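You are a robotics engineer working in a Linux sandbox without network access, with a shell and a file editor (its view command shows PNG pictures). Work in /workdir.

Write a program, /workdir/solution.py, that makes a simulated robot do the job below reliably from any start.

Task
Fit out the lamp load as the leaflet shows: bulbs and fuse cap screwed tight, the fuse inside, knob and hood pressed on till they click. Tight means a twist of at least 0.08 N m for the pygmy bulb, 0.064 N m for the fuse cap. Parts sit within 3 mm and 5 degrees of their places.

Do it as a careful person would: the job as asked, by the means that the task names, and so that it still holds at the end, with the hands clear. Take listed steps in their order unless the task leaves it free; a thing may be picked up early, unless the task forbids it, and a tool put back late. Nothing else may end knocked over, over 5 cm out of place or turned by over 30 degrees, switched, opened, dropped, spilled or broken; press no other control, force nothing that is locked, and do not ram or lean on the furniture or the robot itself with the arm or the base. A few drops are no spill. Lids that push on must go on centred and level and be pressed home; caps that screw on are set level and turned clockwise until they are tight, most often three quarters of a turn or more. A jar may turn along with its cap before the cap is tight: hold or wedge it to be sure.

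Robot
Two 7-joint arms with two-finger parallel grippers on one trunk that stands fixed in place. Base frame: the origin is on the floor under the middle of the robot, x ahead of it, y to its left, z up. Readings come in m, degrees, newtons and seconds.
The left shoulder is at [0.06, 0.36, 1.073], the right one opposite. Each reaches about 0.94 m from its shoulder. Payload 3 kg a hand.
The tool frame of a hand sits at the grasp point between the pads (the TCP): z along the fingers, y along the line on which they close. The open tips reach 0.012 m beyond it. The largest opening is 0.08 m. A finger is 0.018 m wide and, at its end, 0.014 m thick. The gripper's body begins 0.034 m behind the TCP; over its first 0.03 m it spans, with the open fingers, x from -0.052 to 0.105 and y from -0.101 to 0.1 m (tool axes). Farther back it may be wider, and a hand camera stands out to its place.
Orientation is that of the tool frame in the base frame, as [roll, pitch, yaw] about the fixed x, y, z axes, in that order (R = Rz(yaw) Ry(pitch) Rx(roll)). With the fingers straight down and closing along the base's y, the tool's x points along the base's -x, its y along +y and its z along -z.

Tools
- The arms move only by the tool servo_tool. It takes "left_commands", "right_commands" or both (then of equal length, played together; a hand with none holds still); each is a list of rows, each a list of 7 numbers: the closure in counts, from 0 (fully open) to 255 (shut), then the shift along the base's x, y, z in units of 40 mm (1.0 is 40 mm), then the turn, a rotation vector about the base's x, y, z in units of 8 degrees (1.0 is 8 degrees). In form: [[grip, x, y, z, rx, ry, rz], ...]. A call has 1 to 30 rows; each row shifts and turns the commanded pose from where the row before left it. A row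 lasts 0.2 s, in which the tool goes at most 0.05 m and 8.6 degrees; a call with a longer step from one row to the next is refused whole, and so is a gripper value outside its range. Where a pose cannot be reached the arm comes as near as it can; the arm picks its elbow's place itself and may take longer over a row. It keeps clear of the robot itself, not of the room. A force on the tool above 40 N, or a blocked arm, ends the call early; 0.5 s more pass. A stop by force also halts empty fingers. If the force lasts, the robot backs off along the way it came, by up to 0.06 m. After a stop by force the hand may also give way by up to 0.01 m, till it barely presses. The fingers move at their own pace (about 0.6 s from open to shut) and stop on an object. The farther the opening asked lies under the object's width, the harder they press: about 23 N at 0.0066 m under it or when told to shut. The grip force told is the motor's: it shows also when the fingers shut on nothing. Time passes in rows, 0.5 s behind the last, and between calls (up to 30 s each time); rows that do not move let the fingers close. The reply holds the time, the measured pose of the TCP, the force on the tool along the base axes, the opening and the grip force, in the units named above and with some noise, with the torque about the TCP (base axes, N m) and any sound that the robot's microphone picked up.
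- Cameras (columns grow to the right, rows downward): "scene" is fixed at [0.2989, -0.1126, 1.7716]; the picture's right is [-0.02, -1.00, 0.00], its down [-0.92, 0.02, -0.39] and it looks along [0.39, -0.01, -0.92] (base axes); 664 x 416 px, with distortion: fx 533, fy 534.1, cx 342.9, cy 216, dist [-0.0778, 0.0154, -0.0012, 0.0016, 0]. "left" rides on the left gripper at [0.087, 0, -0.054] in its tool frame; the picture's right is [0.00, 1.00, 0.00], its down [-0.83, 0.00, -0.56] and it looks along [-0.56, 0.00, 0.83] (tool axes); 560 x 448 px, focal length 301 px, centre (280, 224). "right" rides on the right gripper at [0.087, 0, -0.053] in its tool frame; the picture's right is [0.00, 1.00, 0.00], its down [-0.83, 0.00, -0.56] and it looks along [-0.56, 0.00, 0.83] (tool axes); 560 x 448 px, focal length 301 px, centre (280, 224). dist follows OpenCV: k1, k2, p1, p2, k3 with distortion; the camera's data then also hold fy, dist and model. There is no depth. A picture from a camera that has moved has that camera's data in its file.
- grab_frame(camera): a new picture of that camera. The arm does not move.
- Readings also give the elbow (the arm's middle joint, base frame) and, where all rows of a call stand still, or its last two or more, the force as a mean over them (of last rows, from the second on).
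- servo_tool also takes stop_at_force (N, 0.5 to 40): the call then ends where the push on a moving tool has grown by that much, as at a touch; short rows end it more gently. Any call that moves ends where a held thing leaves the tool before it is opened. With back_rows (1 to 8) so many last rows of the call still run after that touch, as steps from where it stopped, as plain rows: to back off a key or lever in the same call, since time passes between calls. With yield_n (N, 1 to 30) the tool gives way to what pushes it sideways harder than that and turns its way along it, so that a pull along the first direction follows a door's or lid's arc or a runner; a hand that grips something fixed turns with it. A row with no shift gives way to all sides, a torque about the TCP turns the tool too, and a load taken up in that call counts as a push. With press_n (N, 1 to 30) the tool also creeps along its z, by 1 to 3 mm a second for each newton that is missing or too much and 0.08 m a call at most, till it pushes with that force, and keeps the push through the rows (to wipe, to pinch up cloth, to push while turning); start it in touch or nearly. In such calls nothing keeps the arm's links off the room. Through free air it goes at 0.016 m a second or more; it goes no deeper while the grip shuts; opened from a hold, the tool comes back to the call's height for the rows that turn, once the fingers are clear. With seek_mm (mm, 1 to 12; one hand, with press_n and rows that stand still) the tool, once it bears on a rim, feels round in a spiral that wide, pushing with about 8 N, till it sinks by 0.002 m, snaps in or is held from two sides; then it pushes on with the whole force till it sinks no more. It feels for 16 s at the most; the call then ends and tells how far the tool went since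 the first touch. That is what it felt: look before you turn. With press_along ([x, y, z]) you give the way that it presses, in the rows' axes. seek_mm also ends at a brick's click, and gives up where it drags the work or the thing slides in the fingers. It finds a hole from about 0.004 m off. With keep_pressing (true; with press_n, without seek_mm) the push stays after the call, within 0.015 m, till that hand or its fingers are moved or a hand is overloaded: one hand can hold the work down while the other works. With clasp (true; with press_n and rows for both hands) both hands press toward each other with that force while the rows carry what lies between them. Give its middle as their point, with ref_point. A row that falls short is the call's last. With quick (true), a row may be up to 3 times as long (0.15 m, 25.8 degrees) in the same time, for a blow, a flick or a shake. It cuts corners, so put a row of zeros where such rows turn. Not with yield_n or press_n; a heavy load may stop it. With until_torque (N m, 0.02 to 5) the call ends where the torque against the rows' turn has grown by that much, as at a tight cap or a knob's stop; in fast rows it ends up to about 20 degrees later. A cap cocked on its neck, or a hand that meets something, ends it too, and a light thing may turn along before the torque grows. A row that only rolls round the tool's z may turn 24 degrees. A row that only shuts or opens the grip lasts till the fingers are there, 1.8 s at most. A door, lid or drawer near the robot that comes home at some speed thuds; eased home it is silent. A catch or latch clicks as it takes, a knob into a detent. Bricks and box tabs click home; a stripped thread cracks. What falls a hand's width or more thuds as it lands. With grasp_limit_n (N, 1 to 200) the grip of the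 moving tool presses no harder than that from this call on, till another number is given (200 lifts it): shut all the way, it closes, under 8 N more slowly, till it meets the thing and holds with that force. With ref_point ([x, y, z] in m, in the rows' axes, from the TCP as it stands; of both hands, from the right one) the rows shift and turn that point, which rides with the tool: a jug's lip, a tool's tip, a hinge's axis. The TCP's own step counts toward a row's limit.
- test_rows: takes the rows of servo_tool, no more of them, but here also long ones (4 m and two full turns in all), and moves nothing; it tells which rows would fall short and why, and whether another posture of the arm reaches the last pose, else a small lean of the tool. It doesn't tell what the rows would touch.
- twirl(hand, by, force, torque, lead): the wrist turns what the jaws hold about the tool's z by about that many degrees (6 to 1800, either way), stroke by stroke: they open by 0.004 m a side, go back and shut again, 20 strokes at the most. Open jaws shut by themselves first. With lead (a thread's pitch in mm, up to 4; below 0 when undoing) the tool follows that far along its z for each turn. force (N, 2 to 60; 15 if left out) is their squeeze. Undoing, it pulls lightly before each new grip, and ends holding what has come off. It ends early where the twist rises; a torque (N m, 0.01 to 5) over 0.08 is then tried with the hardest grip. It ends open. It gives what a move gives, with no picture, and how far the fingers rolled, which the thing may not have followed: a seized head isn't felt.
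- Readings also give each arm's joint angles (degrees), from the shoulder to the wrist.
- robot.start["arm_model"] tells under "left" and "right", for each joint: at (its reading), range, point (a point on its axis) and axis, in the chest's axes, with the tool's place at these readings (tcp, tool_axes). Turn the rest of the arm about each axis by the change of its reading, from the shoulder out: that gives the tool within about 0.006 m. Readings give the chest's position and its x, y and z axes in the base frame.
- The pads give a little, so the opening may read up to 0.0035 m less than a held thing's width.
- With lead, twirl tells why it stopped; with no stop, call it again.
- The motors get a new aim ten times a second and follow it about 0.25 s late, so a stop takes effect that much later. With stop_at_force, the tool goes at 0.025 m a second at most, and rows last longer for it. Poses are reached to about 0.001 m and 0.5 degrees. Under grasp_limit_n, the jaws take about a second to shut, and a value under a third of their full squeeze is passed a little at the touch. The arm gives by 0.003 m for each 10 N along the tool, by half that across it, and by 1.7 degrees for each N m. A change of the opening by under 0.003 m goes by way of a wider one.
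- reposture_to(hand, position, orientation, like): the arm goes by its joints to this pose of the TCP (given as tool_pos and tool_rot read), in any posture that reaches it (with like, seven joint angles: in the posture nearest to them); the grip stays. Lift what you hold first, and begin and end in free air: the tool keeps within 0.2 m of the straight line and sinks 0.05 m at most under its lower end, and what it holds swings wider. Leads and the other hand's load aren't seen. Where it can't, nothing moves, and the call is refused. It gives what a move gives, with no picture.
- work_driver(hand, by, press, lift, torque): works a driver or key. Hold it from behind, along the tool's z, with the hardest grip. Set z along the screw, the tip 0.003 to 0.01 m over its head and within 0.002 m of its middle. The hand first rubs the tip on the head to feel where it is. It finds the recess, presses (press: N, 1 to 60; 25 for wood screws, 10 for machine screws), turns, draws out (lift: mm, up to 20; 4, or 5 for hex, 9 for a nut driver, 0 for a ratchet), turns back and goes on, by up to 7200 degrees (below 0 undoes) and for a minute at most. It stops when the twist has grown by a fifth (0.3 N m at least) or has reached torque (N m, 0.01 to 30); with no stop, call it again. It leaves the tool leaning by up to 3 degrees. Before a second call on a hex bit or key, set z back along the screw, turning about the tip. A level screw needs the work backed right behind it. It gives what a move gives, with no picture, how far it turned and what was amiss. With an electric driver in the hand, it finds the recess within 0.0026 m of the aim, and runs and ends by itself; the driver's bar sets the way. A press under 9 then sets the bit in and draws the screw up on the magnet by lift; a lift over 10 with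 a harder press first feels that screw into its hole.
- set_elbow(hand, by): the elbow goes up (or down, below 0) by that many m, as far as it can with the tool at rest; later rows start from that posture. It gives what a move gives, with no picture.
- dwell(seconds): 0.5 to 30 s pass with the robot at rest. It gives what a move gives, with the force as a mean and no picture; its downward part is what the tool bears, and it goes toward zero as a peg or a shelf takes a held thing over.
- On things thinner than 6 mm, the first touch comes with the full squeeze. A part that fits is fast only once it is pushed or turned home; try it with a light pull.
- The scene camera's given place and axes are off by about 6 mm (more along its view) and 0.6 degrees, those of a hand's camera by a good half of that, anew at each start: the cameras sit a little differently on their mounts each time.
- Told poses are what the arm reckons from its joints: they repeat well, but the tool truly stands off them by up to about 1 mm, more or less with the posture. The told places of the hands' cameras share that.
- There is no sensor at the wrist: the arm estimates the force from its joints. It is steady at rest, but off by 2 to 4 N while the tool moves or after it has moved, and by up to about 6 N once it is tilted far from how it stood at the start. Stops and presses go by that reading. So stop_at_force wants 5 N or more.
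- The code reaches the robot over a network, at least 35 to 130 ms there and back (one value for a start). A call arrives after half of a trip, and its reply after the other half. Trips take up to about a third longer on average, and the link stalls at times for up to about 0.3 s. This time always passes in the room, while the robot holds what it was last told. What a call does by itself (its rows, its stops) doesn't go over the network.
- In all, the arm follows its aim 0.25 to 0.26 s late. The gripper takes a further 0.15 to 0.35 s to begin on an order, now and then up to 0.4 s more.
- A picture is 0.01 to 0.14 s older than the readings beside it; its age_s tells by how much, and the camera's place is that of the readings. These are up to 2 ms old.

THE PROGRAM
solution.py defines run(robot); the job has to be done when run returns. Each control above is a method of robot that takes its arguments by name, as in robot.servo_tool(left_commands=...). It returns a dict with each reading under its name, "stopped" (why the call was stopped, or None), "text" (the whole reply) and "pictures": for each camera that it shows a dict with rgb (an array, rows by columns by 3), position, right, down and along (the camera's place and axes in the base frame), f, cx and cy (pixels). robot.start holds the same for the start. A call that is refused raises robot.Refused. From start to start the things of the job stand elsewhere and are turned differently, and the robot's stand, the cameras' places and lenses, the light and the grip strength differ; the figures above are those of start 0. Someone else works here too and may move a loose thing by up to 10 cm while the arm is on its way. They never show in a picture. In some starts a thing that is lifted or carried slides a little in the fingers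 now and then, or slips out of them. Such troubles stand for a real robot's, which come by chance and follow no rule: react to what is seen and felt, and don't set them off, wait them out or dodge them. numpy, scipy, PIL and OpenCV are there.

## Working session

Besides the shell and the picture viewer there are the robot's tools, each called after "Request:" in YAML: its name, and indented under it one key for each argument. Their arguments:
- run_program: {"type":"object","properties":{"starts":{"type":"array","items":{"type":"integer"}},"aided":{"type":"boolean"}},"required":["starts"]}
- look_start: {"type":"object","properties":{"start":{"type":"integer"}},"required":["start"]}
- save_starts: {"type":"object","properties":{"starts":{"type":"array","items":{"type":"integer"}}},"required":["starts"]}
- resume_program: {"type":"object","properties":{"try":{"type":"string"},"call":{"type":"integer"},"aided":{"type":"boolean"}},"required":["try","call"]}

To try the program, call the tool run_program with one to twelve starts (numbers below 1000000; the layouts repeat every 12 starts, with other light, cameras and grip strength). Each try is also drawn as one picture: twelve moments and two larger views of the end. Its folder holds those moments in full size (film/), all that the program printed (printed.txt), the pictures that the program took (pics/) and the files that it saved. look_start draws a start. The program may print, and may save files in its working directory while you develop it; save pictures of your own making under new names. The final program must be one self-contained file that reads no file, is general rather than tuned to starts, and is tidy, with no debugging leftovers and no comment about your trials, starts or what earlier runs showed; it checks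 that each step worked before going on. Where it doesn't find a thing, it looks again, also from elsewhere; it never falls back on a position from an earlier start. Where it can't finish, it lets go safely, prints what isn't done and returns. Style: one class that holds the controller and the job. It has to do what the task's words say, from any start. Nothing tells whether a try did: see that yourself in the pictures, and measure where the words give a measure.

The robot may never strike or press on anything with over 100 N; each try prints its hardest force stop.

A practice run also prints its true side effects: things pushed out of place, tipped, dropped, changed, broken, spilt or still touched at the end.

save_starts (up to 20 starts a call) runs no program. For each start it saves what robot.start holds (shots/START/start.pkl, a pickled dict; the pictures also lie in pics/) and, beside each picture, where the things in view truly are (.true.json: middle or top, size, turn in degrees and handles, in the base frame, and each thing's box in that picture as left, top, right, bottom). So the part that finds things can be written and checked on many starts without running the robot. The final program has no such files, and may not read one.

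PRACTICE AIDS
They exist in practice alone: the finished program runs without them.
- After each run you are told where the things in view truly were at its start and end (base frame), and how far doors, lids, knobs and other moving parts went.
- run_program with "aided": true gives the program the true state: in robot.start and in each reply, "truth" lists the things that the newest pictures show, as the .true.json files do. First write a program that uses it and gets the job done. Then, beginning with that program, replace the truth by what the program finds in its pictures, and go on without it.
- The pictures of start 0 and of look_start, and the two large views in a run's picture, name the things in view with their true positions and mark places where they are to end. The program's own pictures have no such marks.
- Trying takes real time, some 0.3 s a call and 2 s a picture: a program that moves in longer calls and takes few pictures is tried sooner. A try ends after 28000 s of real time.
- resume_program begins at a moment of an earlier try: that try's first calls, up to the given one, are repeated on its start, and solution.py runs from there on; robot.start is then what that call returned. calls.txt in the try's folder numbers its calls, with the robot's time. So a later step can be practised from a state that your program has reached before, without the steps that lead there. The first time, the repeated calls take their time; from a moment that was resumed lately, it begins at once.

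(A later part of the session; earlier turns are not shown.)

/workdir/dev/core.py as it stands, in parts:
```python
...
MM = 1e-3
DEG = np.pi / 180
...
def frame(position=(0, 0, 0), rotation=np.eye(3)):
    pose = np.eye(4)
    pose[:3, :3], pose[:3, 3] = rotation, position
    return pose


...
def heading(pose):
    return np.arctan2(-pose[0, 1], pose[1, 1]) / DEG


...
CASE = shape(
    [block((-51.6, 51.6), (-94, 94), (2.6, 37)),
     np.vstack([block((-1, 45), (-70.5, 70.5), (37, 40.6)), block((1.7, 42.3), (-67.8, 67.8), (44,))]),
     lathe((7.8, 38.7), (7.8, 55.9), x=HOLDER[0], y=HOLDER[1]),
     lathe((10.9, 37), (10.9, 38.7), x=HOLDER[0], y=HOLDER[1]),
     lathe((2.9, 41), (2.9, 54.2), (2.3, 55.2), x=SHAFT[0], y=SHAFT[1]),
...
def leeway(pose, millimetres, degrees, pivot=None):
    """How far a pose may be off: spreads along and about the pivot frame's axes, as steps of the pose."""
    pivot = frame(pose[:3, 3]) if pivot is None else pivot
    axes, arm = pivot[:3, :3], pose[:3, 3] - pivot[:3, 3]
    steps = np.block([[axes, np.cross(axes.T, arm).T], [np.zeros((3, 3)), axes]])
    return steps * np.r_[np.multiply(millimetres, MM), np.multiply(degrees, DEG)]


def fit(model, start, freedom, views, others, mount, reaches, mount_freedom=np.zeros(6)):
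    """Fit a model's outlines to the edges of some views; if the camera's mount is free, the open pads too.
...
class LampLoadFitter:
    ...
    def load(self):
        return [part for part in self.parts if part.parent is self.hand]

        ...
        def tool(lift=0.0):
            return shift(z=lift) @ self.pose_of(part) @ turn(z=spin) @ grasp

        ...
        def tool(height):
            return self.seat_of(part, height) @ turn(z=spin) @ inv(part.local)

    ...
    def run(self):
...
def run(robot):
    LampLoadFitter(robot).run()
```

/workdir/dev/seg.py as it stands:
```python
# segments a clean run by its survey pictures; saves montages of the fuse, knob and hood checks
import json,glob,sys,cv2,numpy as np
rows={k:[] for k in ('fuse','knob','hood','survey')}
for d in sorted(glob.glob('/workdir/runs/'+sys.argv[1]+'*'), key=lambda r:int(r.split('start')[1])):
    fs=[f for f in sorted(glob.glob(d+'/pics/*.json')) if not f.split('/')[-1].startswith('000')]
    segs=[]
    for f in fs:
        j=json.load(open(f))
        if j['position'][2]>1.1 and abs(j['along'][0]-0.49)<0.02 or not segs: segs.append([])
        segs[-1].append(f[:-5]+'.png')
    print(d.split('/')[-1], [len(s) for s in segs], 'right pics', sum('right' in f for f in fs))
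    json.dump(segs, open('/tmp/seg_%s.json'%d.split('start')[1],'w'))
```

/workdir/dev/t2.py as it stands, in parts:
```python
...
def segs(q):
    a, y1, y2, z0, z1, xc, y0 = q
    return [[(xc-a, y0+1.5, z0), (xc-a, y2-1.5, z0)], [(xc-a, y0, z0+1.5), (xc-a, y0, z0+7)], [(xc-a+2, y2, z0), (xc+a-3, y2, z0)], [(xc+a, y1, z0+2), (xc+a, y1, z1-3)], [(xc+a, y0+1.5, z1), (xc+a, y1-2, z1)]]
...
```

Request:
run_program:
  starts: [204,205,206,207,208,209,210,211,212,213,214,215]
  aided: false

```text
start 204: the program ran to its end; ended at 937 s after 420 calls; force stops 0; side effects: none; picture: runs/048_start204/film.png
truly, at the start (base frame, m): slim fuse middle [0.837, 0.224, 0.76], turned -88.0 degrees; pygmy bulb middle [0.696, 0.217, 0.771], turned -88.0 degrees; pygmy bulb middle [0.743, 0.219, 0.771], turned -88.0 degrees; pygmy bulb middle [0.79, 0.221, 0.771], turned -88.0 degrees; fuse cap middle [0.681, 0.076, 0.753], turned -95.0 degrees; cream knob middle [0.687, -0.016, 0.749], turned -91.0 degrees; amber hood middle [0.751, -0.106, 0.78], turned 11.0 degrees; soldering iron middle [0.66, 0.5, 0.802], turned 0.0 degrees; iron cord middle [0.658, 0.429, 0.767]; lamp load case middle [0.795, 0.06, 0.772], turned -90.0 degrees; iron rest middle [0.671, 0.5, 0.789], turned -90.0 degrees; brass wool middle [0.7, 0.6, 0.783], slid to -0.0 (shut 0.0, open 0.012); bulb rack middle [0.766, 0.22, 0.748], turned -88.0 degrees; brass wool pot middle [0.7, 0.6, 0.775], turned -90.0 degrees; leaflet middle [0.899, -0.383, 0.873], turned -90.0 degrees; temperature dial middle [0.836, 0.499, 0.79], turned to 0.0 degrees (shut 0.0, open 240.0)
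truly, at the end (base frame, m): pygmy bulb middle [0.811, 0.016, 0.816], turned 125.0 degrees; pygmy bulb middle [0.817, 0.104, 0.816], turned 129.0 degrees; pygmy bulb middle [0.814, 0.06, 0.816], turned 61.0 degrees; fuse cap middle [0.767, 0.121, 0.801], turned -51.0 degrees; cream knob middle [0.76, 0.005, 0.79], turned -74.0 degrees; amber hood middle [0.814, 0.06, 0.817], turned -93.0 degrees; soldering iron middle [0.66, 0.5, 0.802], turned 0.0 degrees; iron cord middle [0.658, 0.429, 0.767]; iron rest middle [0.671, 0.5, 0.789], turned -90.0 degrees
truly, parts that move: brass wool slides from 0 (shut) to 12 (open) mm: -0 at the start, -0 to -0 on the way, -0 at the end; temperature dial turns from 0 (shut) to 240 (open) degrees: 0 at the start, 0 to 0 on the way, 0 at the end; top drawer unit drawer slides from 0 (shut) to 485 (open) mm: 0 at the start, 0 to 0 on the way, 0 at the end; middle drawer unit drawer slides from 0 (shut) to 485 (open) mm: 0 at the start, 0 to 0 on the way, 0 at the end

start 205: the program ran to its end; ended at 746 s after 351 calls; force stops 0; side effects: none; picture: runs/048_start205/film.png
truly, at the start (base frame, m): slim fuse middle [0.876, 0.194, 0.76], turned -97.0 degrees; pygmy bulb middle [0.736, 0.211, 0.771], turned -97.0 degrees; pygmy bulb middle [0.782, 0.205, 0.771], turned -97.0 degrees; pygmy bulb middle [0.829, 0.2, 0.771], turned -97.0 degrees; fuse cap middle [0.697, 0.14, 0.753], turned -66.0 degrees; cream knob middle [0.697, 0.068, 0.749], turned -98.0 degrees; amber hood middle [0.741, -0.094, 0.78], turned 5.0 degrees; iron cord middle [0.658, 0.429, 0.767]; soldering iron middle [0.66, 0.5, 0.802], turned 0.0 degrees; iron rest middle [0.671, 0.5, 0.789], turned -90.0 degrees; leaflet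 middle [0.899, -0.383, 0.873], turned -90.0 degrees; lamp load case middle [0.795, 0.06, 0.772], turned -90.0 degrees; bulb rack middle [0.805, 0.202, 0.748], turned -97.0 degrees
truly, at the end (base frame, m): pygmy bulb middle [0.815, 0.016, 0.816], turned 113.0 degrees; pygmy bulb middle [0.818, 0.104, 0.816], turned 131.0 degrees; pygmy bulb middle [0.816, 0.06, 0.816], turned 62.0 degrees; fuse cap middle [0.767, 0.119, 0.801], turned -21.0 degrees; cream knob middle [0.764, 0.003, 0.79], turned -90.0 degrees; amber hood middle [0.816, 0.06, 0.817], turned -91.0 degrees; soldering iron middle [0.66, 0.5, 0.802], turned 0.0 degrees; iron cord middle [0.658, 0.429, 0.767]; iron rest middle [0.671, 0.5, 0.789], turned -90.0 degrees
truly, parts that move: top drawer unit drawer slides from 0 (shut) to 485 (open) mm: 0 at the start, 0 to 0 on the way, 0 at the end; temperature dial turns from 0 (shut) to 240 (open) degrees: 0 at the start, 0 to 0 on the way, 0 at the end; bottom left parts cabinet drawer slides from 0 (shut) to 125 (open) mm: 0 at the start, 0 to 0 on the way, 0 at the end; middle drawer unit drawer slides from 0 (shut) to 485 (open) mm: 0 at the start, 0 to 0 on the way, 0 at the end

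start 206: the program ran to its end; ended at 750 s after 336 calls; force stops 0; side effects: none; picture: runs/048_start206/film.png
truly, at the start (base frame, m): slim fuse middle [0.868, 0.239, 0.76], turned -84.0 degrees; pygmy bulb middle [0.728, 0.226, 0.771], turned -84.0 degrees; pygmy bulb middle [0.774, 0.23, 0.771], turned -84.0 degrees; pygmy bulb middle [0.821, 0.235, 0.771], turned -84.0 degrees; fuse cap middle [0.706, 0.172, 0.753], turned -79.0 degrees; cream knob middle [0.661, 0.031, 0.749], turned -114.0 degrees; amber hood middle [0.77, -0.112, 0.78], turned -3.0 degrees; soldering iron middle [0.66, 0.5, 0.802], turned 0.0 degrees; iron cord middle [0.658, 0.429, 0.767]; iron rest middle [0.671, 0.5, 0.789], turned -90.0 degrees; leaflet middle [0.899, -0.383, 0.873], turned -90.0 degrees; lamp load case middle [0.795, 0.06, 0.772], turned -90.0 degrees; bulb rack middle [0.797, 0.233, 0.748], turned -84.0 degrees; brass wool middle [0.7, 0.6, 0.783], slid to -0.0 (shut 0.0, open 0.012); brass wool pot middle [0.7, 0.6, 0.775], turned -90.0 degrees; temperature dial middle [0.836, 0.499, 0.79], turned to 0.0 degrees (shut 0.0, open 240.0)
truly, at the end (base frame, m): pygmy bulb middle [0.814, 0.014, 0.816], turned 126.0 degrees; pygmy bulb middle [0.819, 0.102, 0.816], turned 131.0 degrees; pygmy bulb middle [0.816, 0.058, 0.816], turned 65.0 degrees; fuse cap middle [0.769, 0.119, 0.801], turned -6.0 degrees; cream knob middle [0.762, 0.003, 0.79], turned -97.0 degrees; amber hood middle [0.816, 0.058, 0.817], turned -93.0 degrees; soldering iron middle [0.66, 0.5, 0.802], turned 0.0 degrees; iron cord middle [0.658, 0.429, 0.767]; iron rest middle [0.671, 0.5, 0.789], turned -90.0 degrees
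truly, parts that move: brass wool slides from 0 (shut) to 12 (open) mm: -0 at the start, -0 to -0 on the way, -0 at the end; temperature dial turns from 0 (shut) to 240 (open) degrees: 0 at the start, 0 to 0 on the way, 0 at the end; top drawer unit drawer slides from 0 (shut) to 485 (open) mm: 0 at the start, 0 to 0 on the way, 0 at the end; top middle parts cabinet drawer slides from 0 (shut) to 125 (open) mm: 0 at the start, 0 to 0 on the way, 0 at the end; middle middle parts cabinet drawer slides from 0 (shut) to 125 (open) mm: 0 at the start, 0 to 0 on the way, 0 at the end; middle left parts cabinet drawer slides from 0 (shut) to 125 (open) mm: 0 at the start, 0 to 0 on the way, 0 at the end; top left parts cabinet drawer slides from 0 (shut) to 125 (open) mm: 0 at the start, 0 to 0 on the way, 0 at the end; top right parts cabinet drawer slides from 0 (shut) to 125 (open) mm: 0 at the start, 0 to 0 on the way, 0 at the end

start 207: the program ran to its end; ended at 956 s after 429 calls; force stops 0; side effects: none; picture: runs/048_start207/film.png
truly, at the start (base frame, m): slim fuse middle [0.902, 0.216, 0.76], turned -86.0 degrees; pygmy bulb middle [0.761, 0.205, 0.771], turned -86.0 degrees; pygmy bulb middle [0.808, 0.209, 0.771], turned -86.0 degrees; pygmy bulb middle [0.855, 0.212, 0.771], turned -86.0 degrees; fuse cap middle [0.705, 0.007, 0.753], turned -110.0 degrees; cream knob middle [0.683, 0.064, 0.749], turned -86.0 degrees; amber hood middle [0.762, -0.101, 0.78], turned 6.0 degrees; leaflet middle [0.867, -0.382, 0.873], turned -91.0 degrees; iron cord middle [0.658, 0.429, 0.767]; soldering iron middle [0.66, 0.5, 0.802], turned 0.0 degrees; iron rest middle [0.671, 0.5, 0.789], turned -90.0 degrees; lamp load case middle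 [0.795, 0.06, 0.772], turned -90.0 degrees; bulb rack middle [0.831, 0.211, 0.748], turned -86.0 degrees
truly, at the end (base frame, m): pygmy bulb middle [0.813, 0.013, 0.816], turned 119.0 degrees; pygmy bulb middle [0.823, 0.101, 0.816], turned 131.0 degrees; pygmy bulb middle [0.818, 0.057, 0.816], turned 81.0 degrees; fuse cap middle [0.774, 0.12, 0.801], turned -55.0 degrees; cream knob middle [0.761, 0.005, 0.79], turned -80.0 degrees; amber hood middle [0.818, 0.057, 0.817], turned -96.0 degrees; iron cord middle [0.658, 0.429, 0.767]; iron rest middle [0.671, 0.5, 0.789], turned -90.0 degrees
truly, parts that move: top drawer unit drawer slides from 0 (shut) to 485 (open) mm: 0 at the start, 0 to 0 on the way, 0 at the end; top middle parts cabinet drawer slides from 0 (shut) to 125 (open) mm: 0 at the start, 0 to 0 on the way, 0 at the end; temperature dial turns from 0 (shut) to 240 (open) degrees: 0 at the start, 0 to 0 on the way, 0 at the end; bottom left parts cabinet drawer slides from 0 (shut) to 125 (open) mm: 0 at the start, 0 to 0 on the way, 0 at the end; middle left parts cabinet drawer slides from 0 (shut) to 125 (open) mm: 0 at the start, 0 to 0 on the way, 0 at the end; middle drawer unit drawer slides from 0 (shut) to 485 (open) mm: 0 at the start, 0 to 0 on the way, 0 at the end; middle middle parts cabinet drawer slides from 0 (shut) to 125 (open) mm: 0 at the start, 0 to 0 on the way, 0 at the end

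start 208: the program ran to its end; ended at 724 s after 336 calls; force stops 0; side effects: none; picture: runs/048_start208/film.png
truly, at the start (base frame, m): slim fuse middle [0.821, 0.202, 0.76], turned -102.0 degrees; pygmy bulb middle [0.683, 0.23, 0.771], turned -102.0 degrees; pygmy bulb middle [0.729, 0.221, 0.771], turned -102.0 degrees; pygmy bulb middle [0.775, 0.211, 0.771], turned -102.0 degrees; fuse cap middle [0.659, 0.093, 0.753], turned -112.0 degrees; cream knob middle [0.671, 0.003, 0.749], turned -82.0 degrees; amber hood middle [0.762, -0.106, 0.78], turned -9.0 degrees; iron cord middle [0.658, 0.429, 0.767]; soldering iron middle [0.66, 0.5, 0.802], turned 0.0 degrees; bulb rack middle [0.752, 0.216, 0.748], turned -102.0 degrees; leaflet middle [0.909, -0.381, 0.873], turned -89.0 degrees
truly, at the end (base frame, m): pygmy bulb middle [0.815, 0.015, 0.816], turned 109.0 degrees; pygmy bulb middle [0.817, 0.103, 0.816], turned 117.0 degrees; pygmy bulb middle [0.816, 0.059, 0.816], turned 49.0 degrees; fuse cap middle [0.767, 0.119, 0.801], turned -62.0 degrees; cream knob middle [0.763, 0.003, 0.79], turned -64.0 degrees; amber hood middle [0.816, 0.059, 0.817], turned -91.0 degrees; soldering iron middle [0.66, 0.5, 0.802], turned 0.0 degrees; iron cord middle [0.658, 0.429, 0.767]; iron rest middle [0.671, 0.5, 0.789], turned -90.0 degrees
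truly, parts that move: top drawer unit drawer slides from 0 (shut) to 485 (open) mm: 0 at the start, 0 to 0 on the way, 0 at the end; temperature dial turns from 0 (shut) to 240 (open) degrees: 0 at the start, 0 to 0 on the way, 0 at the end; soldering station switch slides from 0 (shut) to 10 (open) mm: 0 at the start, 0 to 0 on the way, 0 at the end; middle left parts cabinet drawer slides from 0 (shut) to 125 (open) mm: 0 at the start, 0 to 0 on the way, 0 at the end; bottom left parts cabinet drawer slides from 0 (shut) to 125 (open) mm: 0 at the start, 0 to 0 on the way, 0 at the end; middle drawer unit drawer slides from 0 (shut) to 485 (open) mm: 0 at the start, 0 to 0 on the way, 0 at the end; top middle parts cabinet drawer slides from 0 (shut) to 125 (open) mm: 0 at the start, 0 to 0 on the way, 0 at the end

start 209: the program ran to its end; ended at 758 s after 338 calls; force stops 0; side effects: none; picture: runs/048_start209/film.png
truly, at the start (base frame, m): slim fuse middle [0.902, 0.221, 0.76], turned -92.0 degrees; pygmy bulb middle [0.761, 0.226, 0.771], turned -92.0 degrees; pygmy bulb middle [0.808, 0.225, 0.771], turned -92.0 degrees; pygmy bulb middle [0.855, 0.223, 0.771], turned -92.0 degrees; fuse cap middle [0.671, 0.075, 0.753], turned -86.0 degrees; cream knob middle [0.701, 0.025, 0.749], turned -88.0 degrees; amber hood middle [0.781, -0.106, 0.78], turned 9.0 degrees; iron cord middle [0.658, 0.429, 0.767]; soldering iron middle [0.66, 0.5, 0.802], turned 0.0 degrees; iron rest middle [0.671, 0.5, 0.789], turned -90.0 degrees; leaflet middle [0.899, -0.383, 0.873], turned -90.0 degrees
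truly, at the end (base frame, m): pygmy bulb middle [0.817, 0.015, 0.816], turned 116.0 degrees; pygmy bulb middle [0.822, 0.103, 0.816], turned 124.0 degrees; pygmy bulb middle [0.82, 0.059, 0.816], turned 57.0 degrees; fuse cap middle [0.772, 0.12, 0.801], turned -42.0 degrees; cream knob middle [0.765, 0.004, 0.79], turned -82.0 degrees; amber hood middle [0.82, 0.059, 0.817], turned -94.0 degrees; soldering iron middle [0.66, 0.5, 0.802], turned 0.0 degrees; iron cord middle [0.658, 0.429, 0.767]; iron rest middle [0.671, 0.5, 0.789], turned -90.0 degrees
truly, parts that move: top drawer unit drawer slides from 0 (shut) to 485 (open) mm: 0 at the start, 0 to 0 on the way, 0 at the end; temperature dial turns from 0 (shut) to 240 (open) degrees: 0 at the start, 0 to 0 on the way, 0 at the end; bottom left parts cabinet drawer slides from 0 (shut) to 125 (open) mm: 0 at the start, 0 to 0 on the way, 0 at the end; middle left parts cabinet drawer slides from 0 (shut) to 125 (open) mm: 0 at the start, 0 to 0 on the way, 0 at the end; middle drawer unit drawer slides from 0 (shut) to 485 (open) mm: 0 at the start, 0 to 0 on the way, 0 at the end

start 210: the program ran to its end; ended at 761 s after 347 calls; force stops 0; side effects: none; picture: runs/048_start210/film.png
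truly, at the start (base frame, m): pygmy bulb middle [0.69, 0.224, 0.771], turned -88.0 degrees; pygmy bulb middle [0.737, 0.226, 0.771], turned -88.0 degrees; pygmy bulb middle [0.784, 0.228, 0.771], turned -88.0 degrees; fuse cap middle [0.657, 0.118, 0.753], turned -69.0 degrees; cream knob middle [0.688, 0.022, 0.749], turned -58.0 degrees; amber hood middle [0.792, -0.093, 0.78], turned -12.0 degrees; iron cord middle [0.658, 0.429, 0.767]; soldering iron middle [0.66, 0.5, 0.802], turned 0.0 degrees; lamp load case middle [0.795, 0.06, 0.772], turned -90.0 degrees; iron rest middle [0.671, 0.5, 0.789], turned -90.0 degrees; bulb rack middle [0.76, 0.227, 0.748], turned -88.0 degrees; leaflet middle [0.899, -0.383, 0.873], turned -90.0 degrees
truly, at the end (base frame, m): pygmy bulb middle [0.815, 0.016, 0.816], turned 122.0 degrees; pygmy bulb middle [0.817, 0.104, 0.816], turned 130.0 degrees; pygmy bulb middle [0.816, 0.06, 0.816], turned 63.0 degrees; fuse cap middle [0.766, 0.119, 0.801], turned -25.0 degrees; cream knob middle [0.764, 0.004, 0.79], turned -39.0 degrees; amber hood middle [0.816, 0.06, 0.817], turned -91.0 degrees; soldering iron middle [0.66, 0.5, 0.802], turned 0.0 degrees; iron cord middle [0.658, 0.429, 0.767]; iron rest middle [0.671, 0.5, 0.789], turned -90.0 degrees
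truly, parts that move: top drawer unit drawer slides from 0 (shut) to 485 (open) mm: 0 at the start, 0 to 0 on the way, 0 at the end; middle middle parts cabinet drawer slides from 0 (shut) to 125 (open) mm: 0 at the start, 0 to 0 on the way, 0 at the end; top middle parts cabinet drawer slides from 0 (shut) to 125 (open) mm: 0 at the start, 0 to 0 on the way, 0 at the end; temperature dial turns from 0 (shut) to 240 (open) degrees: 0 at the start, 0 to 0 on the way, 0 at the end; soldering station switch slides from 0 (shut) to 10 (open) mm: 0 at the start, 0 to 0 on the way, 0 at the end; brass wool slides from 0 (shut) to 12 (open) mm: -0 at the start, -0 to -0 on the way, -0 at the end; bottom left parts cabinet drawer slides from 0 (shut) to 125 (open) mm: 0 at the start, 0 to 0 on the way, 0 at the end; middle drawer unit drawer slides from 0 (shut) to 485 (open) mm: 0 at the start, 0 to 0 on the way, 0 at the end

start 211: the program ran to its end; ended at 768 s after 369 calls; force stops 0; side effects: none; picture: runs/048_start211/film.png
truly, at the start (base frame, m): slim fuse middle [0.83, 0.195, 0.76], turned -104.0 degrees; pygmy bulb middle [0.693, 0.23, 0.771], turned -104.0 degrees; pygmy bulb middle [0.739, 0.218, 0.771], turned -104.0 degrees; pygmy bulb middle [0.784, 0.207, 0.771], turned -104.0 degrees; fuse cap middle [0.657, 0.048, 0.753], turned -72.0 degrees; cream knob middle [0.674, -0.024, 0.749], turned -115.0 degrees; amber hood middle [0.81, -0.09, 0.78], turned -10.0 degrees; iron cord middle [0.658, 0.429, 0.767]; soldering iron middle [0.66, 0.5, 0.802], turned 0.0 degrees; bulb rack middle [0.761, 0.213, 0.748], turned -104.0 degrees; iron rest middle [0.671, 0.5, 0.789], turned -90.0 degrees; leaflet middle [0.91,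 -0.381, 0.873], turned -90.0 degrees; lamp load case middle [0.795, 0.06, 0.772], turned -90.0 degrees
truly, at the end (base frame, m): pygmy bulb middle [0.816, 0.015, 0.816], turned 98.0 degrees; pygmy bulb middle [0.818, 0.103, 0.816], turned 106.0 degrees; pygmy bulb middle [0.817, 0.059, 0.816], turned 34.0 degrees; fuse cap middle [0.767, 0.118, 0.801], turned -27.0 degrees; cream knob middle [0.765, 0.002, 0.79], turned -95.0 degrees; amber hood middle [0.817, 0.059, 0.817], turned -91.0 degrees; soldering iron middle [0.66, 0.5, 0.802], turned 0.0 degrees; iron cord middle [0.658, 0.429, 0.767]; iron rest middle [0.671, 0.5, 0.789], turned -90.0 degrees
truly, parts that move: top drawer unit drawer slides from 0 (shut) to 485 (open) mm: 0 at the start, 0 to 0 on the way, 0 at the end; temperature dial turns from 0 (shut) to 240 (open) degrees: 0 at the start, 0 to 0 on the way, 0 at the end; middle drawer unit drawer slides from 0 (shut) to 485 (open) mm: 0 at the start, 0 to 0 on the way, 0 at the end

start 212: the program ran to its end; ended at 743 s after 340 calls; force stops 0; side effects: none; picture: runs/048_start212/film.png
truly, at the start (base frame, m): slim fuse middle [0.806, 0.219, 0.76], turned -85.0 degrees; pygmy bulb middle [0.666, 0.206, 0.771], turned -85.0 degrees; pygmy bulb middle [0.713, 0.211, 0.771], turned -85.0 degrees; pygmy bulb middle [0.759, 0.215, 0.771], turned -85.0 degrees; fuse cap middle [0.705, 0.08, 0.753], turned -124.0 degrees; cream knob middle [0.671, 0.028, 0.749], turned -129.0 degrees; amber hood middle [0.737, -0.087, 0.78], turned 0.0 degrees; iron cord middle [0.658, 0.429, 0.767]; bulb rack middle [0.735, 0.213, 0.748], turned -85.0 degrees; soldering iron middle [0.66, 0.5, 0.802], turned 0.0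 degrees; iron rest middle [0.671, 0.5, 0.789], turned -90.0 degrees; lamp load case middle [0.795, 0.06, 0.772], turned -90.0 degrees; temperature dial middle [0.836, 0.499, 0.79], turned to 0.0 degrees (shut 0.0, open 240.0)
truly, at the end (base frame, m): pygmy bulb middle [0.813, 0.016, 0.816], turned 125.0 degrees; pygmy bulb middle [0.815, 0.104, 0.816], turned 134.0 degrees; pygmy bulb middle [0.814, 0.06, 0.816], turned 65.0 degrees; fuse cap middle [0.764, 0.119, 0.801], turned -78.0 degrees; cream knob middle [0.762, 0.003, 0.79], turned -111.0 degrees; amber hood middle [0.814, 0.06, 0.817], turned -91.0 degrees; soldering iron middle [0.66, 0.5, 0.802], turned 0.0 degrees; iron cord middle [0.658, 0.429, 0.767]; iron rest middle [0.671, 0.5, 0.789], turned -90.0 degrees
truly, parts that move: temperature dial turns from 0 (shut) to 240 (open) degrees: 0 at the start, 0 to 0 on the way, 0 at the end; top drawer unit drawer slides from 0 (shut) to 485 (open) mm: 0 at the start, 0 to 0 on the way, 0 at the end; soldering station switch slides from 0 (shut) to 10 (open) mm: 0 at the start, 0 to 0 on the way, 0 at the end; middle drawer unit drawer slides from 0 (shut) to 485 (open) mm: 0 at the start, 0 to 0 on the way, 0 at the end

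start 213: the program ran to its end; ended at 730 s after 340 calls; force stops 0; side effects: none; picture: runs/048_start213/film.png
truly, at the start (base frame, m): slim fuse middle [0.841, 0.243, 0.76], turned -92.0 degrees; pygmy bulb middle [0.7, 0.247, 0.771], turned -92.0 degrees; pygmy bulb middle [0.747, 0.245, 0.771], turned -92.0 degrees; pygmy bulb middle [0.794, 0.244, 0.771], turned -92.0 degrees; fuse cap middle [0.709, 0.158, 0.753], turned -88.0 degrees; cream knob middle [0.685, 0.052, 0.749], turned -103.0 degrees; amber hood middle [0.781, -0.099, 0.78], turned -8.0 degrees; iron cord middle [0.658, 0.429, 0.767]; soldering iron middle [0.66, 0.5, 0.802], turned 0.0 degrees; iron rest middle [0.671, 0.5, 0.789], turned -90.0 degrees; bulb rack middle [0.77, 0.245, 0.748], turned -92.0 degrees; brass wool middle [0.7, 0.6, 0.783], slid to -0.0 (shut 0.0, open 0.012); temperature dial middle [0.836, 0.499, 0.79], turned to 0.0 degrees (shut 0.0, open 240.0); brass wool pot middle [0.7, 0.6, 0.775], turned -90.0 degrees; lamp load case middle [0.795, 0.06, 0.772], turned -90.0 degrees; soldering station switch middle [0.855, 0.553, 0.798], slid to 0.0 (shut 0.0, open 0.01)
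truly, at the end (base frame, m): pygmy bulb middle [0.814, 0.014, 0.816], turned 119.0 degrees; pygmy bulb middle [0.819, 0.102, 0.816], turned 126.0 degrees; pygmy bulb middle [0.816, 0.058, 0.816], turned 59.0 degrees; fuse cap middle [0.769, 0.119, 0.801], turned -44.0 degrees; cream knob middle [0.762, 0.003, 0.79], turned -86.0 degrees; amber hood middle [0.816, 0.058, 0.817], turned -93.0 degrees; soldering iron middle [0.66, 0.5, 0.802], turned 0.0 degrees; iron cord middle [0.658, 0.429, 0.767]; iron rest middle [0.671, 0.5, 0.789], turned -90.0 degrees
truly, parts that move: brass wool slides from 0 (shut) to 12 (open) mm: -0 at the start, -0 to -0 on the way, -0 at the end; temperature dial turns from 0 (shut) to 240 (open) degrees: 0 at the start, 0 to 0 on the way, 0 at the end; soldering station switch slides from 0 (shut) to 10 (open) mm: 0 at the start, 0 to 0 on the way, 0 at the end; top drawer unit drawer slides from 0 (shut) to 485 (open) mm: 0 at the start, 0 to 0 on the way, 0 at the end; top middle parts cabinet drawer slides from 0 (shut) to 125 (open) mm: 0 at the start, 0 to 0 on the way, 0 at the end; middle middle parts cabinet drawer slides from 0 (shut) to 125 (open) mm: 0 at the start, 0 to 0 on the way, 0 at the end; middle left parts cabinet drawer slides from 0 (shut) to 125 (open) mm: 0 at the start, 0 to 0 on the way, 0 at the end; top left parts cabinet drawer slides from 0 (shut) to 125 (open) mm: 0 at the start, 0 to 0 on the way, 0 at the end

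start 214: the program ran to its end; ended at 746 s after 355 calls; force stops 0; side effects: none; picture: runs/048_start214/film.png
truly, at the start (base frame, m): slim fuse middle [0.853, 0.213, 0.76], turned -85.0 degrees; pygmy bulb middle [0.713, 0.2, 0.771], turned -85.0 degrees; pygmy bulb middle [0.76, 0.204, 0.771], turned -85.0 degrees; pygmy bulb middle [0.807, 0.209, 0.771], turned -85.0 degrees; fuse cap middle [0.667, 0.139, 0.753], turned -90.0 degrees; cream knob middle [0.689, 0.059, 0.749], turned -55.0 degrees; amber hood middle [0.82, -0.088, 0.78], turned -1.0 degrees; soldering iron middle [0.66, 0.5, 0.802], turned 0.0 degrees; iron cord middle [0.658, 0.429, 0.767]; iron rest middle [0.671, 0.5, 0.789], turned -90.0 degrees; leaflet middle [0.81, -0.384, 0.873], turned -91.0 degrees
truly, at the end (base frame, m): pygmy bulb middle [0.813, 0.015, 0.816], turned 123.0 degrees; pygmy bulb middle [0.819, 0.102, 0.816], turned 130.0 degrees; pygmy bulb middle [0.816, 0.059, 0.816], turned 64.0 degrees; fuse cap middle [0.769, 0.12, 0.801], turned -43.0 degrees; cream knob middle [0.761, 0.004, 0.79], turned -41.0 degrees; amber hood middle [0.816, 0.059, 0.817], turned -93.0 degrees; soldering iron middle [0.66, 0.5, 0.802], turned 0.0 degrees; iron cord middle [0.658, 0.429, 0.767]; iron rest middle [0.671, 0.5, 0.789], turned -90.0 degrees; leaflet middle [0.81, -0.384, 0.873], turned -91.0 degrees
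truly, parts that move: top drawer unit drawer slides from 0 (shut) to 485 (open) mm: 0 at the start, 0 to 0 on the way, 0 at the end; top middle parts cabinet drawer slides from 0 (shut) to 125 (open) mm: 0 at the start, 0 to 0 on the way, 0 at the end; middle middle parts cabinet drawer slides from 0 (shut) to 125 (open) mm: 0 at the start, 0 to 0 on the way, 0 at the end; temperature dial turns from 0 (shut) to 240 (open) degrees: 0 at the start, 0 to 0 on the way, 0 at the end; middle left parts cabinet drawer slides from 0 (shut) to 125 (open) mm: 0 at the start, 0 to 0 on the way, 0 at the end; bottom left parts cabinet drawer slides from 0 (shut) to 125 (open) mm: 0 at the start, 0 to 0 on the way, 0 at the end; middle drawer unit drawer slides from 0 (shut) to 485 (open) mm: 0 at the start, 0 to 0 on the way, 0 at the end; top left parts cabinet drawer slides from 0 (shut) to 125 (open) mm: 0 at the start, 0 to 0 on the way, 0 at the end

start 215: the program ran to its end; ended at 750 s after 361 calls; force stops 0; side effects: none; picture: runs/048_start215/film.png
truly, at the start (base frame, m): slim fuse middle [0.843, 0.196, 0.76], turned -91.0 degrees; pygmy bulb middle [0.702, 0.199, 0.771], turned -91.0 degrees; pygmy bulb middle [0.749, 0.198, 0.771], turned -91.0 degrees; pygmy bulb middle [0.796, 0.197, 0.771], turned -91.0 degrees; fuse cap middle [0.684, 0.086, 0.753], turned -103.0 degrees; cream knob middle [0.712, 0.008, 0.749], turned -88.0 degrees; amber hood middle [0.809, -0.099, 0.78], turned 6.0 degrees; soldering iron middle [0.66, 0.5, 0.802], turned 0.0 degrees; leaflet middle [0.87, -0.384, 0.873], turned -88.0 degrees; iron cord middle [0.658, 0.429, 0.767]; iron rest middle [0.671, 0.5, 0.789], turned -90.0 degrees; lamp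 load case middle [0.795, 0.06, 0.772], turned -90.0 degrees
truly, at the end (base frame, m): pygmy bulb middle [0.812, 0.015, 0.816], turned 119.0 degrees; pygmy bulb middle [0.818, 0.102, 0.816], turned 127.0 degrees; pygmy bulb middle [0.815, 0.059, 0.816], turned 59.0 degrees; fuse cap middle [0.768, 0.12, 0.801], turned -60.0 degrees; cream knob middle [0.761, 0.004, 0.79], turned -80.0 degrees; amber hood middle [0.815, 0.059, 0.817], turned -93.0 degrees; soldering iron middle [0.66, 0.5, 0.802], turned 0.0 degrees; iron cord middle [0.658, 0.429, 0.767]; iron rest middle [0.671, 0.5, 0.789], turned -90.0 degrees
truly, parts that move: top drawer unit drawer slides from 0 (shut) to 485 (open) mm: 0 at the start, 0 to 0 on the way, 0 at the end; top middle parts cabinet drawer slides from 0 (shut) to 125 (open) mm: 0 at the start, 0 to 0 on the way, 0 at the end; middle middle parts cabinet drawer slides from 0 (shut) to 125 (open) mm: 0 at the start, 0 to 0 on the way, 0 at the end; temperature dial turns from 0 (shut) to 240 (open) degrees: 0 at the start, 0 to 0 on the way, 0 at the end; soldering station switch slides from 0 (shut) to 10 (open) mm: 0 at the start, 0 to 0 on the way, 0 at the end; middle left parts cabinet drawer slides from 0 (shut) to 125 (open) mm: 0 at the start, 0 to 0 on the way, 0 at the end; bottom left parts cabinet drawer slides from 0 (shut) to 125 (open) mm: 0 at the start, 0 to 0 on the way, 0 at the end; middle drawer unit drawer slides from 0 (shut) to 485 (open) mm: 0 at the start, 0 to 0 on the way, 0 at the end
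```

```bash
cd /workdir/dev; python3 seg.py 048; for d in ../runs/048_start*; do cat $d/printed.txt; done; cat > turns.py <<'P'
# clean runs: how far each screwed part ended from its thread's stop, from the camera's headings and the true end turns
from off import *
import core, json
START={0:(-88,-95),1:(-97,-66),2:(-84,-79),3:(-86,-110),4:(-102,-112),5:(-92,-86),6:(-88,-69),7:(-104,-72),8:(-85,-124),9:(-92,-88),10:(-85,-90),11:(-91,-103)}
END=json.load(open(sys.argv[1]))
for n,end in END.items():
    S=json.load(open(f'/tmp/seg_{n}.json')); y0=START[int(n)%12]
    views=[load(f) for f in S[0][:5]]
    pose=frame((0.795,0.06,0.74))
    r=fit(CASE,pose,leeway(pose,[10]*3,(0.1,0.1,3)),views,[],np.eye(4),(20,14,10,7,5,3,2,2),np.repeat([4*MM,0.6*DEG],3)); pose,mount=r.pose,r.mount
    out=[]; segs=[s for s in S[1:] if len(s)>2]
    for k,(seg,total,y,ye) in enumerate(zip([segs[i] for i in (0,1,2,4)],(900,900,900,720),(y0[0],)*3+(y0[1],),end[:4])):
        J=[load(f,0.025) for f in seg]; z=[v.tool[2,3] for v in J]
        i=int(np.argmin(z)); calls=[int(f.split('/')[-1][:3]) for f in seg]
        last=[q for q in range(i+1,len(J)-1) if calls[q+1]-calls[q]>11][0]
        for v in J[i+1:last+1]:
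            pose=fit(CASE,pose,leeway(pose,(3,3,0.4),(0.15,0.15,2)),[v],[],mount,(10,7,4,3,2,2)).pose
        inserted=y+heading(J[last].tool)-heading(J[i].tool)
        since=(end[4]+90)-heading(pose)
        out.append((ye-since-inserted+total+180)%360-180)
    print(n,'degrees short of the stop:',np.round(out))
P
echo '{"204":[125,129,61,-51,-93],"205":[113,131,62,-21,-91],"206":[126,131,65,-6,-93],"207":[119,131,81,-55,-96],"208":[109,117,49,-62,-91],"209":[116,124,57,-42,-94],"210":[122,130,63,-25,-91],"211":[98,106,34,-27,-91],"212":[125,134,65,-78,-91],"213":[119,126,59,-44,-93],"214":[123,130,64,-43,-93],"215":[119,127,59,-60,-93]}' > /tmp/end048.json; OMP_NUM_THREADS=1 python3 turns.py /tmp/end048.json
```

```text
048_start204 [5, 10, 10, 12, 7, 11, 8, 9] right pics 0
048_start205 [5, 10, 10, 11, 8, 9, 6, 9] right pics 0
048_start206 [5, 10, 8, 10, 6, 8, 6, 2, 13] right pics 0
048_start207 [5, 12, 9, 9, 6, 9, 8, 4, 8, 13] right pics 0
048_start208 [5, 8, 10, 8, 8, 8, 6, 9] right pics 0
048_start209 [5, 8, 9, 11, 6, 9, 7, 9] right pics 0
048_start210 [5, 8, 10, 9, 6, 9, 7, 8] right pics 0
048_start211 [5, 11, 8, 9, 7, 2, 17, 6, 9] right pics 0
048_start212 [5, 10, 8, 9, 8, 8, 7, 9] right pics 0
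048_start213 [5, 10, 8, 10, 6, 9, 8, 9] right pics 0
048_start214 [5, 10, 10, 10, 6, 10, 8, 9] right pics 0
048_start215 [5, 10, 10, 10, 8, 10, 8, 9] right pics 0
204 degrees short of the stop: [-0. -0.  0.  0.]
205 degrees short of the stop: [-1.  9. -2. -0.]
206 degrees short of the stop: [-3. -2. -0.  0.]
207 degrees short of the stop: [-1. -1.  1.  1.]
208 degrees short of the stop: [ 0.  0. -0.  1.]
209 degrees short of the stop: [1. 0. 1. 1.]
210 degrees short of the stop: [-1. -1.  1. -1.]
211 degrees short of the stop: [ -9.  -9. -12.  -3.]
212 degrees short of the stop: [-1. -1. -1. -0.]
213 degrees short of the stop: [2. 1. 2. 1.]
214 degrees short of the stop: [-1. -2.  0. -0.]
215 degrees short of the stop: [1. 0. 2. 0.]
```

```bash
cd /workdir; ls; ls dev; cmp solution.py dev/old/solution_v5.py && echo same; ls /tmp/seg_*; cat dev/seg.py; cat dev/mont.py; cat dev/turns.py
```

```text
dev
pics
runs
shots
solution.py
start0
base.py
bias.py
build.sh
cal.pkl
core.py
ed.py
ev.py
fit0.py
grid.py
h1.py
h_drop.py
h_elbow.py
h_far.py
h_lay.py
h_mix.py
h_noscrew.py
h_reach.py
h_twist.py
h_x.py
inhand.py
last.sh
lg.sh
mont.py
off.py
old
seg.py
smoke.py
src
steps.py
t1.py
t10.py
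t11.py
t12.py
t13.py
t14.py
t15.py
t16.py
t17.py
t18.py
t19.py
t2.py
t20.py
t21.py
t22.py
t23.py
t3.py
t4.py
t5.py
t6.py
t7.py
t8.py
t9.py
turns.py
tw.py
same
/tmp/seg_100.json
/tmp/seg_101.json
/tmp/seg_102.json
/tmp/seg_103.json
/tmp/seg_104.json
/tmp/seg_105.json
/tmp/seg_106.json
/tmp/seg_107.json
/tmp/seg_108.json
/tmp/seg_109.json
/tmp/seg_110.json
/tmp/seg_111.json
/tmp/seg_204.json
/tmp/seg_205.json
/tmp/seg_206.json
/tmp/seg_207.json
/tmp/seg_208.json
/tmp/seg_209.json
/tmp/seg_210.json
/tmp/seg_211.json
/tmp/seg_212.json
/tmp/seg_213.json
/tmp/seg_214.json
/tmp/seg_215.json
# segments a clean run by its survey pictures; saves montages of the fuse, knob and hood checks
import json,glob,sys,cv2,numpy as np
rows={k:[] for k in ('fuse','knob','hood','survey')}
for d in sorted(glob.glob('/workdir/runs/'+sys.argv[1]+'*'), key=lambda r:int(r.split('start')[1])):
    fs=[f for f in sorted(glob.glob(d+'/pics/*.json')) if not f.split('/')[-1].startswith('000')]
    segs=[]
    for f in fs:
        j=json.load(open(f))
        if j['position'][2]>1.1 and abs(j['along'][0]-0.49)<0.02 or not segs: segs.append([])
        segs[-1].append(f[:-5]+'.png')
    print(d.split('/')[-1], [len(s) for s in segs], 'right pics', sum('right' in f for f in fs))
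    json.dump(segs, open('/tmp/seg_%s.json'%d.split('start')[1],'w'))
import sys, cv2, numpy as np
# usage: mont.py out cols scale [r] files...
out, cols, sc = sys.argv[1], int(sys.argv[2]), float(sys.argv[3])
fs = sys.argv[4:]
rot = False; crop=None
while fs and (fs[0] == 'r' or fs[0].startswith('c=')):
    if fs[0]=='r': rot = True
    else: crop=[int(v) for v in fs[0][2:].split(',')]
    fs = fs[1:]
ims = []
for f in fs:
    im = cv2.imread(f)
    if im is None: print('missing', f); continue
    if crop: im = im[crop[1]:crop[3], crop[0]:crop[2]]
    if rot: im = im[::-1, ::-1]
    im = cv2.resize(im, None, fx=sc, fy=sc, interpolation=cv2.INTER_CUBIC if sc>1 else cv2.INTER_AREA)
    cv2.putText(im, '/'.join(f.split('/')[-2:])[-36:], (4, 12), 0, 0.4, (0, 255, 255), 1)
    ims.append(im)
H = max(i.shape[0] for i in ims); W = max(i.shape[1] for i in ims)
ims = [np.pad(i, ((0, H - i.shape[0]), (0, W - i.shape[1]), (0, 0))) for i in ims]
while len(ims) % cols: ims.append(ims[0] * 0)
cv2.imwrite(out, np.vstack([np.hstack(ims[i:i + cols]) for i in range(0, len(ims), cols)]))
# clean runs: how far each screwed part ended from its thread's stop, from the camera's headings and the true end turns
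from off import *
import core, json
START={0:(-88,-95),1:(-97,-66),2:(-84,-79),3:(-86,-110),4:(-102,-112),5:(-92,-86),6:(-88,-69),7:(-104,-72),8:(-85,-124),9:(-92,-88),10:(-85,-90),11:(-91,-103)}
END=json.load(open(sys.argv[1]))
for n,end in END.items():
    S=json.load(open(f'/tmp/seg_{n}.json')); y0=START[int(n)%12]
    views=[load(f) for f in S[0][:5]]
    pose=frame((0.795,0.06,0.74))
    r=fit(CASE,pose,leeway(pose,[10]*3,(0.1,0.1,3)),views,[],np.eye(4),(20,14,10,7,5,3,2,2),np.repeat([4*MM,0.6*DEG],3)); pose,mount=r.pose,r.mount
    out=[]; segs=[s for s in S[1:] if len(s)>2]
    for k,(seg,total,y,ye) in enumerate(zip([segs[i] for i in (0,1,2,4)],(900,900,900,720),(y0[0],)*3+(y0[1],),end[:4])):
        J=[load(f,0.025) for f in seg]; z=[v.tool[2,3] for v in J]
        i=int(np.argmin(z)); calls=[int(f.split('/')[-1][:3]) for f in seg]
        last=[q for q in range(i+1,len(J)-1) if calls[q+1]-calls[q]>11][0]
        for v in J[i+1:last+1]:
            pose=fit(CASE,pose,leeway(pose,(3,3,0.4),(0.15,0.15,2)),[v],[],mount,(10,7,4,3,2,2)).pose
        inserted=y+heading(J[last].tool)-heading(J[i].tool)
        since=(end[4]+90)-heading(pose)
        out.append((ye-since-inserted+total+180)%360-180)
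    print(n,'degrees short of the stop:',np.round(out))
```

```bash
cd /workdir/dev; python3 - <<'E'
import json,subprocess
for n in (205,206,207,211):
    S=json.load(open(f'/tmp/seg_{n}.json'))
    print(n,[len(s) for s in S])
    for s in S: print('   ',[f.split('/')[-1][:3] for f in s])
S=json.load(open('/tmp/seg_207.json'))
fs=sum(S[-4:],[])
subprocess.run(['python3','mont.py','/tmp/m207.png','7','0.4','r']+fs)
S=json.load(open('/tmp/seg_206.json'))
fs=sum(S[-3:],[])
subprocess.run(['python3','mont.py','/tmp/m206.png','7','0.4','r']+fs)
E
ls ../runs | tail -14
```

```text
205 [5, 10, 10, 11, 8, 9, 6, 9]
    ['005', '007', '010', '012', '015']
    ['018', '021', '025', '033', '035', '038', '041', '063', '077', '091']
    ['094', '097', '101', '108', '112', '114', '116', '135', '148', '160']
    ['164', '166', '170', '176', '178', '180', '182', '184', '212', '233', '247']
    ['251', '253', '257', '262', '264', '268', '272', '279']
    ['281', '283', '287', '291', '294', '296', '298', '316', '332']
    ['336', '338', '342', '347', '350', '358']
    ['360', '363', '367', '373', '375', '377', '379', '381', '392']
206 [5, 10, 8, 10, 6, 8, 6, 2, 13]
    ['005', '007', '010', '012', '015']
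    ['018', '021', '025', '031', '035', '039', '042', '066', '080', '094']
    ['097', '100', '104', '110', '112', '130', '143', '155']
    ['158', '161', '165', '169', '171', '173', '175', '201', '222', '239']
    ['242', '244', '248', '253', '255', '260']
    ['262', '264', '268', '272', '274', '277', '292', '308']
    ['311', '314', '318', '324', '326', '334']
    ['336', '338']
    ['341', '343', '345', '347', '349', '351', '355', '360', '362', '364', '366', '368', '378']
207 [5, 12, 9, 9, 6, 9, 8, 4, 8, 13]
    ['005', '007', '010', '012', '015']
    ['018', '021', '025', '033', '035', '037', '059', '074', '088', '099', '112', '125']
    ['129', '131', '135', '141', '143', '163', '176', '188', '201']
    ['204', '206', '210', '217', '221', '223', '249', '272', '288']
    ['291', '293', '297', '302', '304', '308']
    ['310', '312', '316', '321', '323', '327', '331', '347', '363']
    ['366', '368', '372', '378', '380', '384', '387', '396']
    ['398', '400', '404', '408']
    ['414', '416', '419', '421', '423', '425', '429', '433']
    ['439', '442', '444', '446', '448', '450', '454', '458', '460', '462', '464', '466', '477']
211 [5, 11, 8, 9, 7, 2, 17, 6, 9]
    ['005', '007', '010', '012', '015']
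    ['018', '021', '025', '033', '035', '037', '039', '062', '076', '090', '101']
    ['105', '107', '111', '117', '119', '137', '150', '162']
    ['166', '168', '172', '179', '181', '183', '208', '229', '248']
    ['251', '253', '257', '261', '263', '267', '272']
    ['274', '276']
    ['278', '280', '282', '284', '287', '289', '293', '297', '300', '302', '306', '313', '316', '318', '320', '337', '353']
    ['356', '359', '363', '367', '369', '378']
    ['380', '382', '386', '393', '395', '398', '400', '402', '412']
047_start63
047_start70
048_start204
048_start205
048_start206
048_start207
048_start208
048_start209
048_start210
048_start211
048_start212
048_start213
048_start214
048_start215
```

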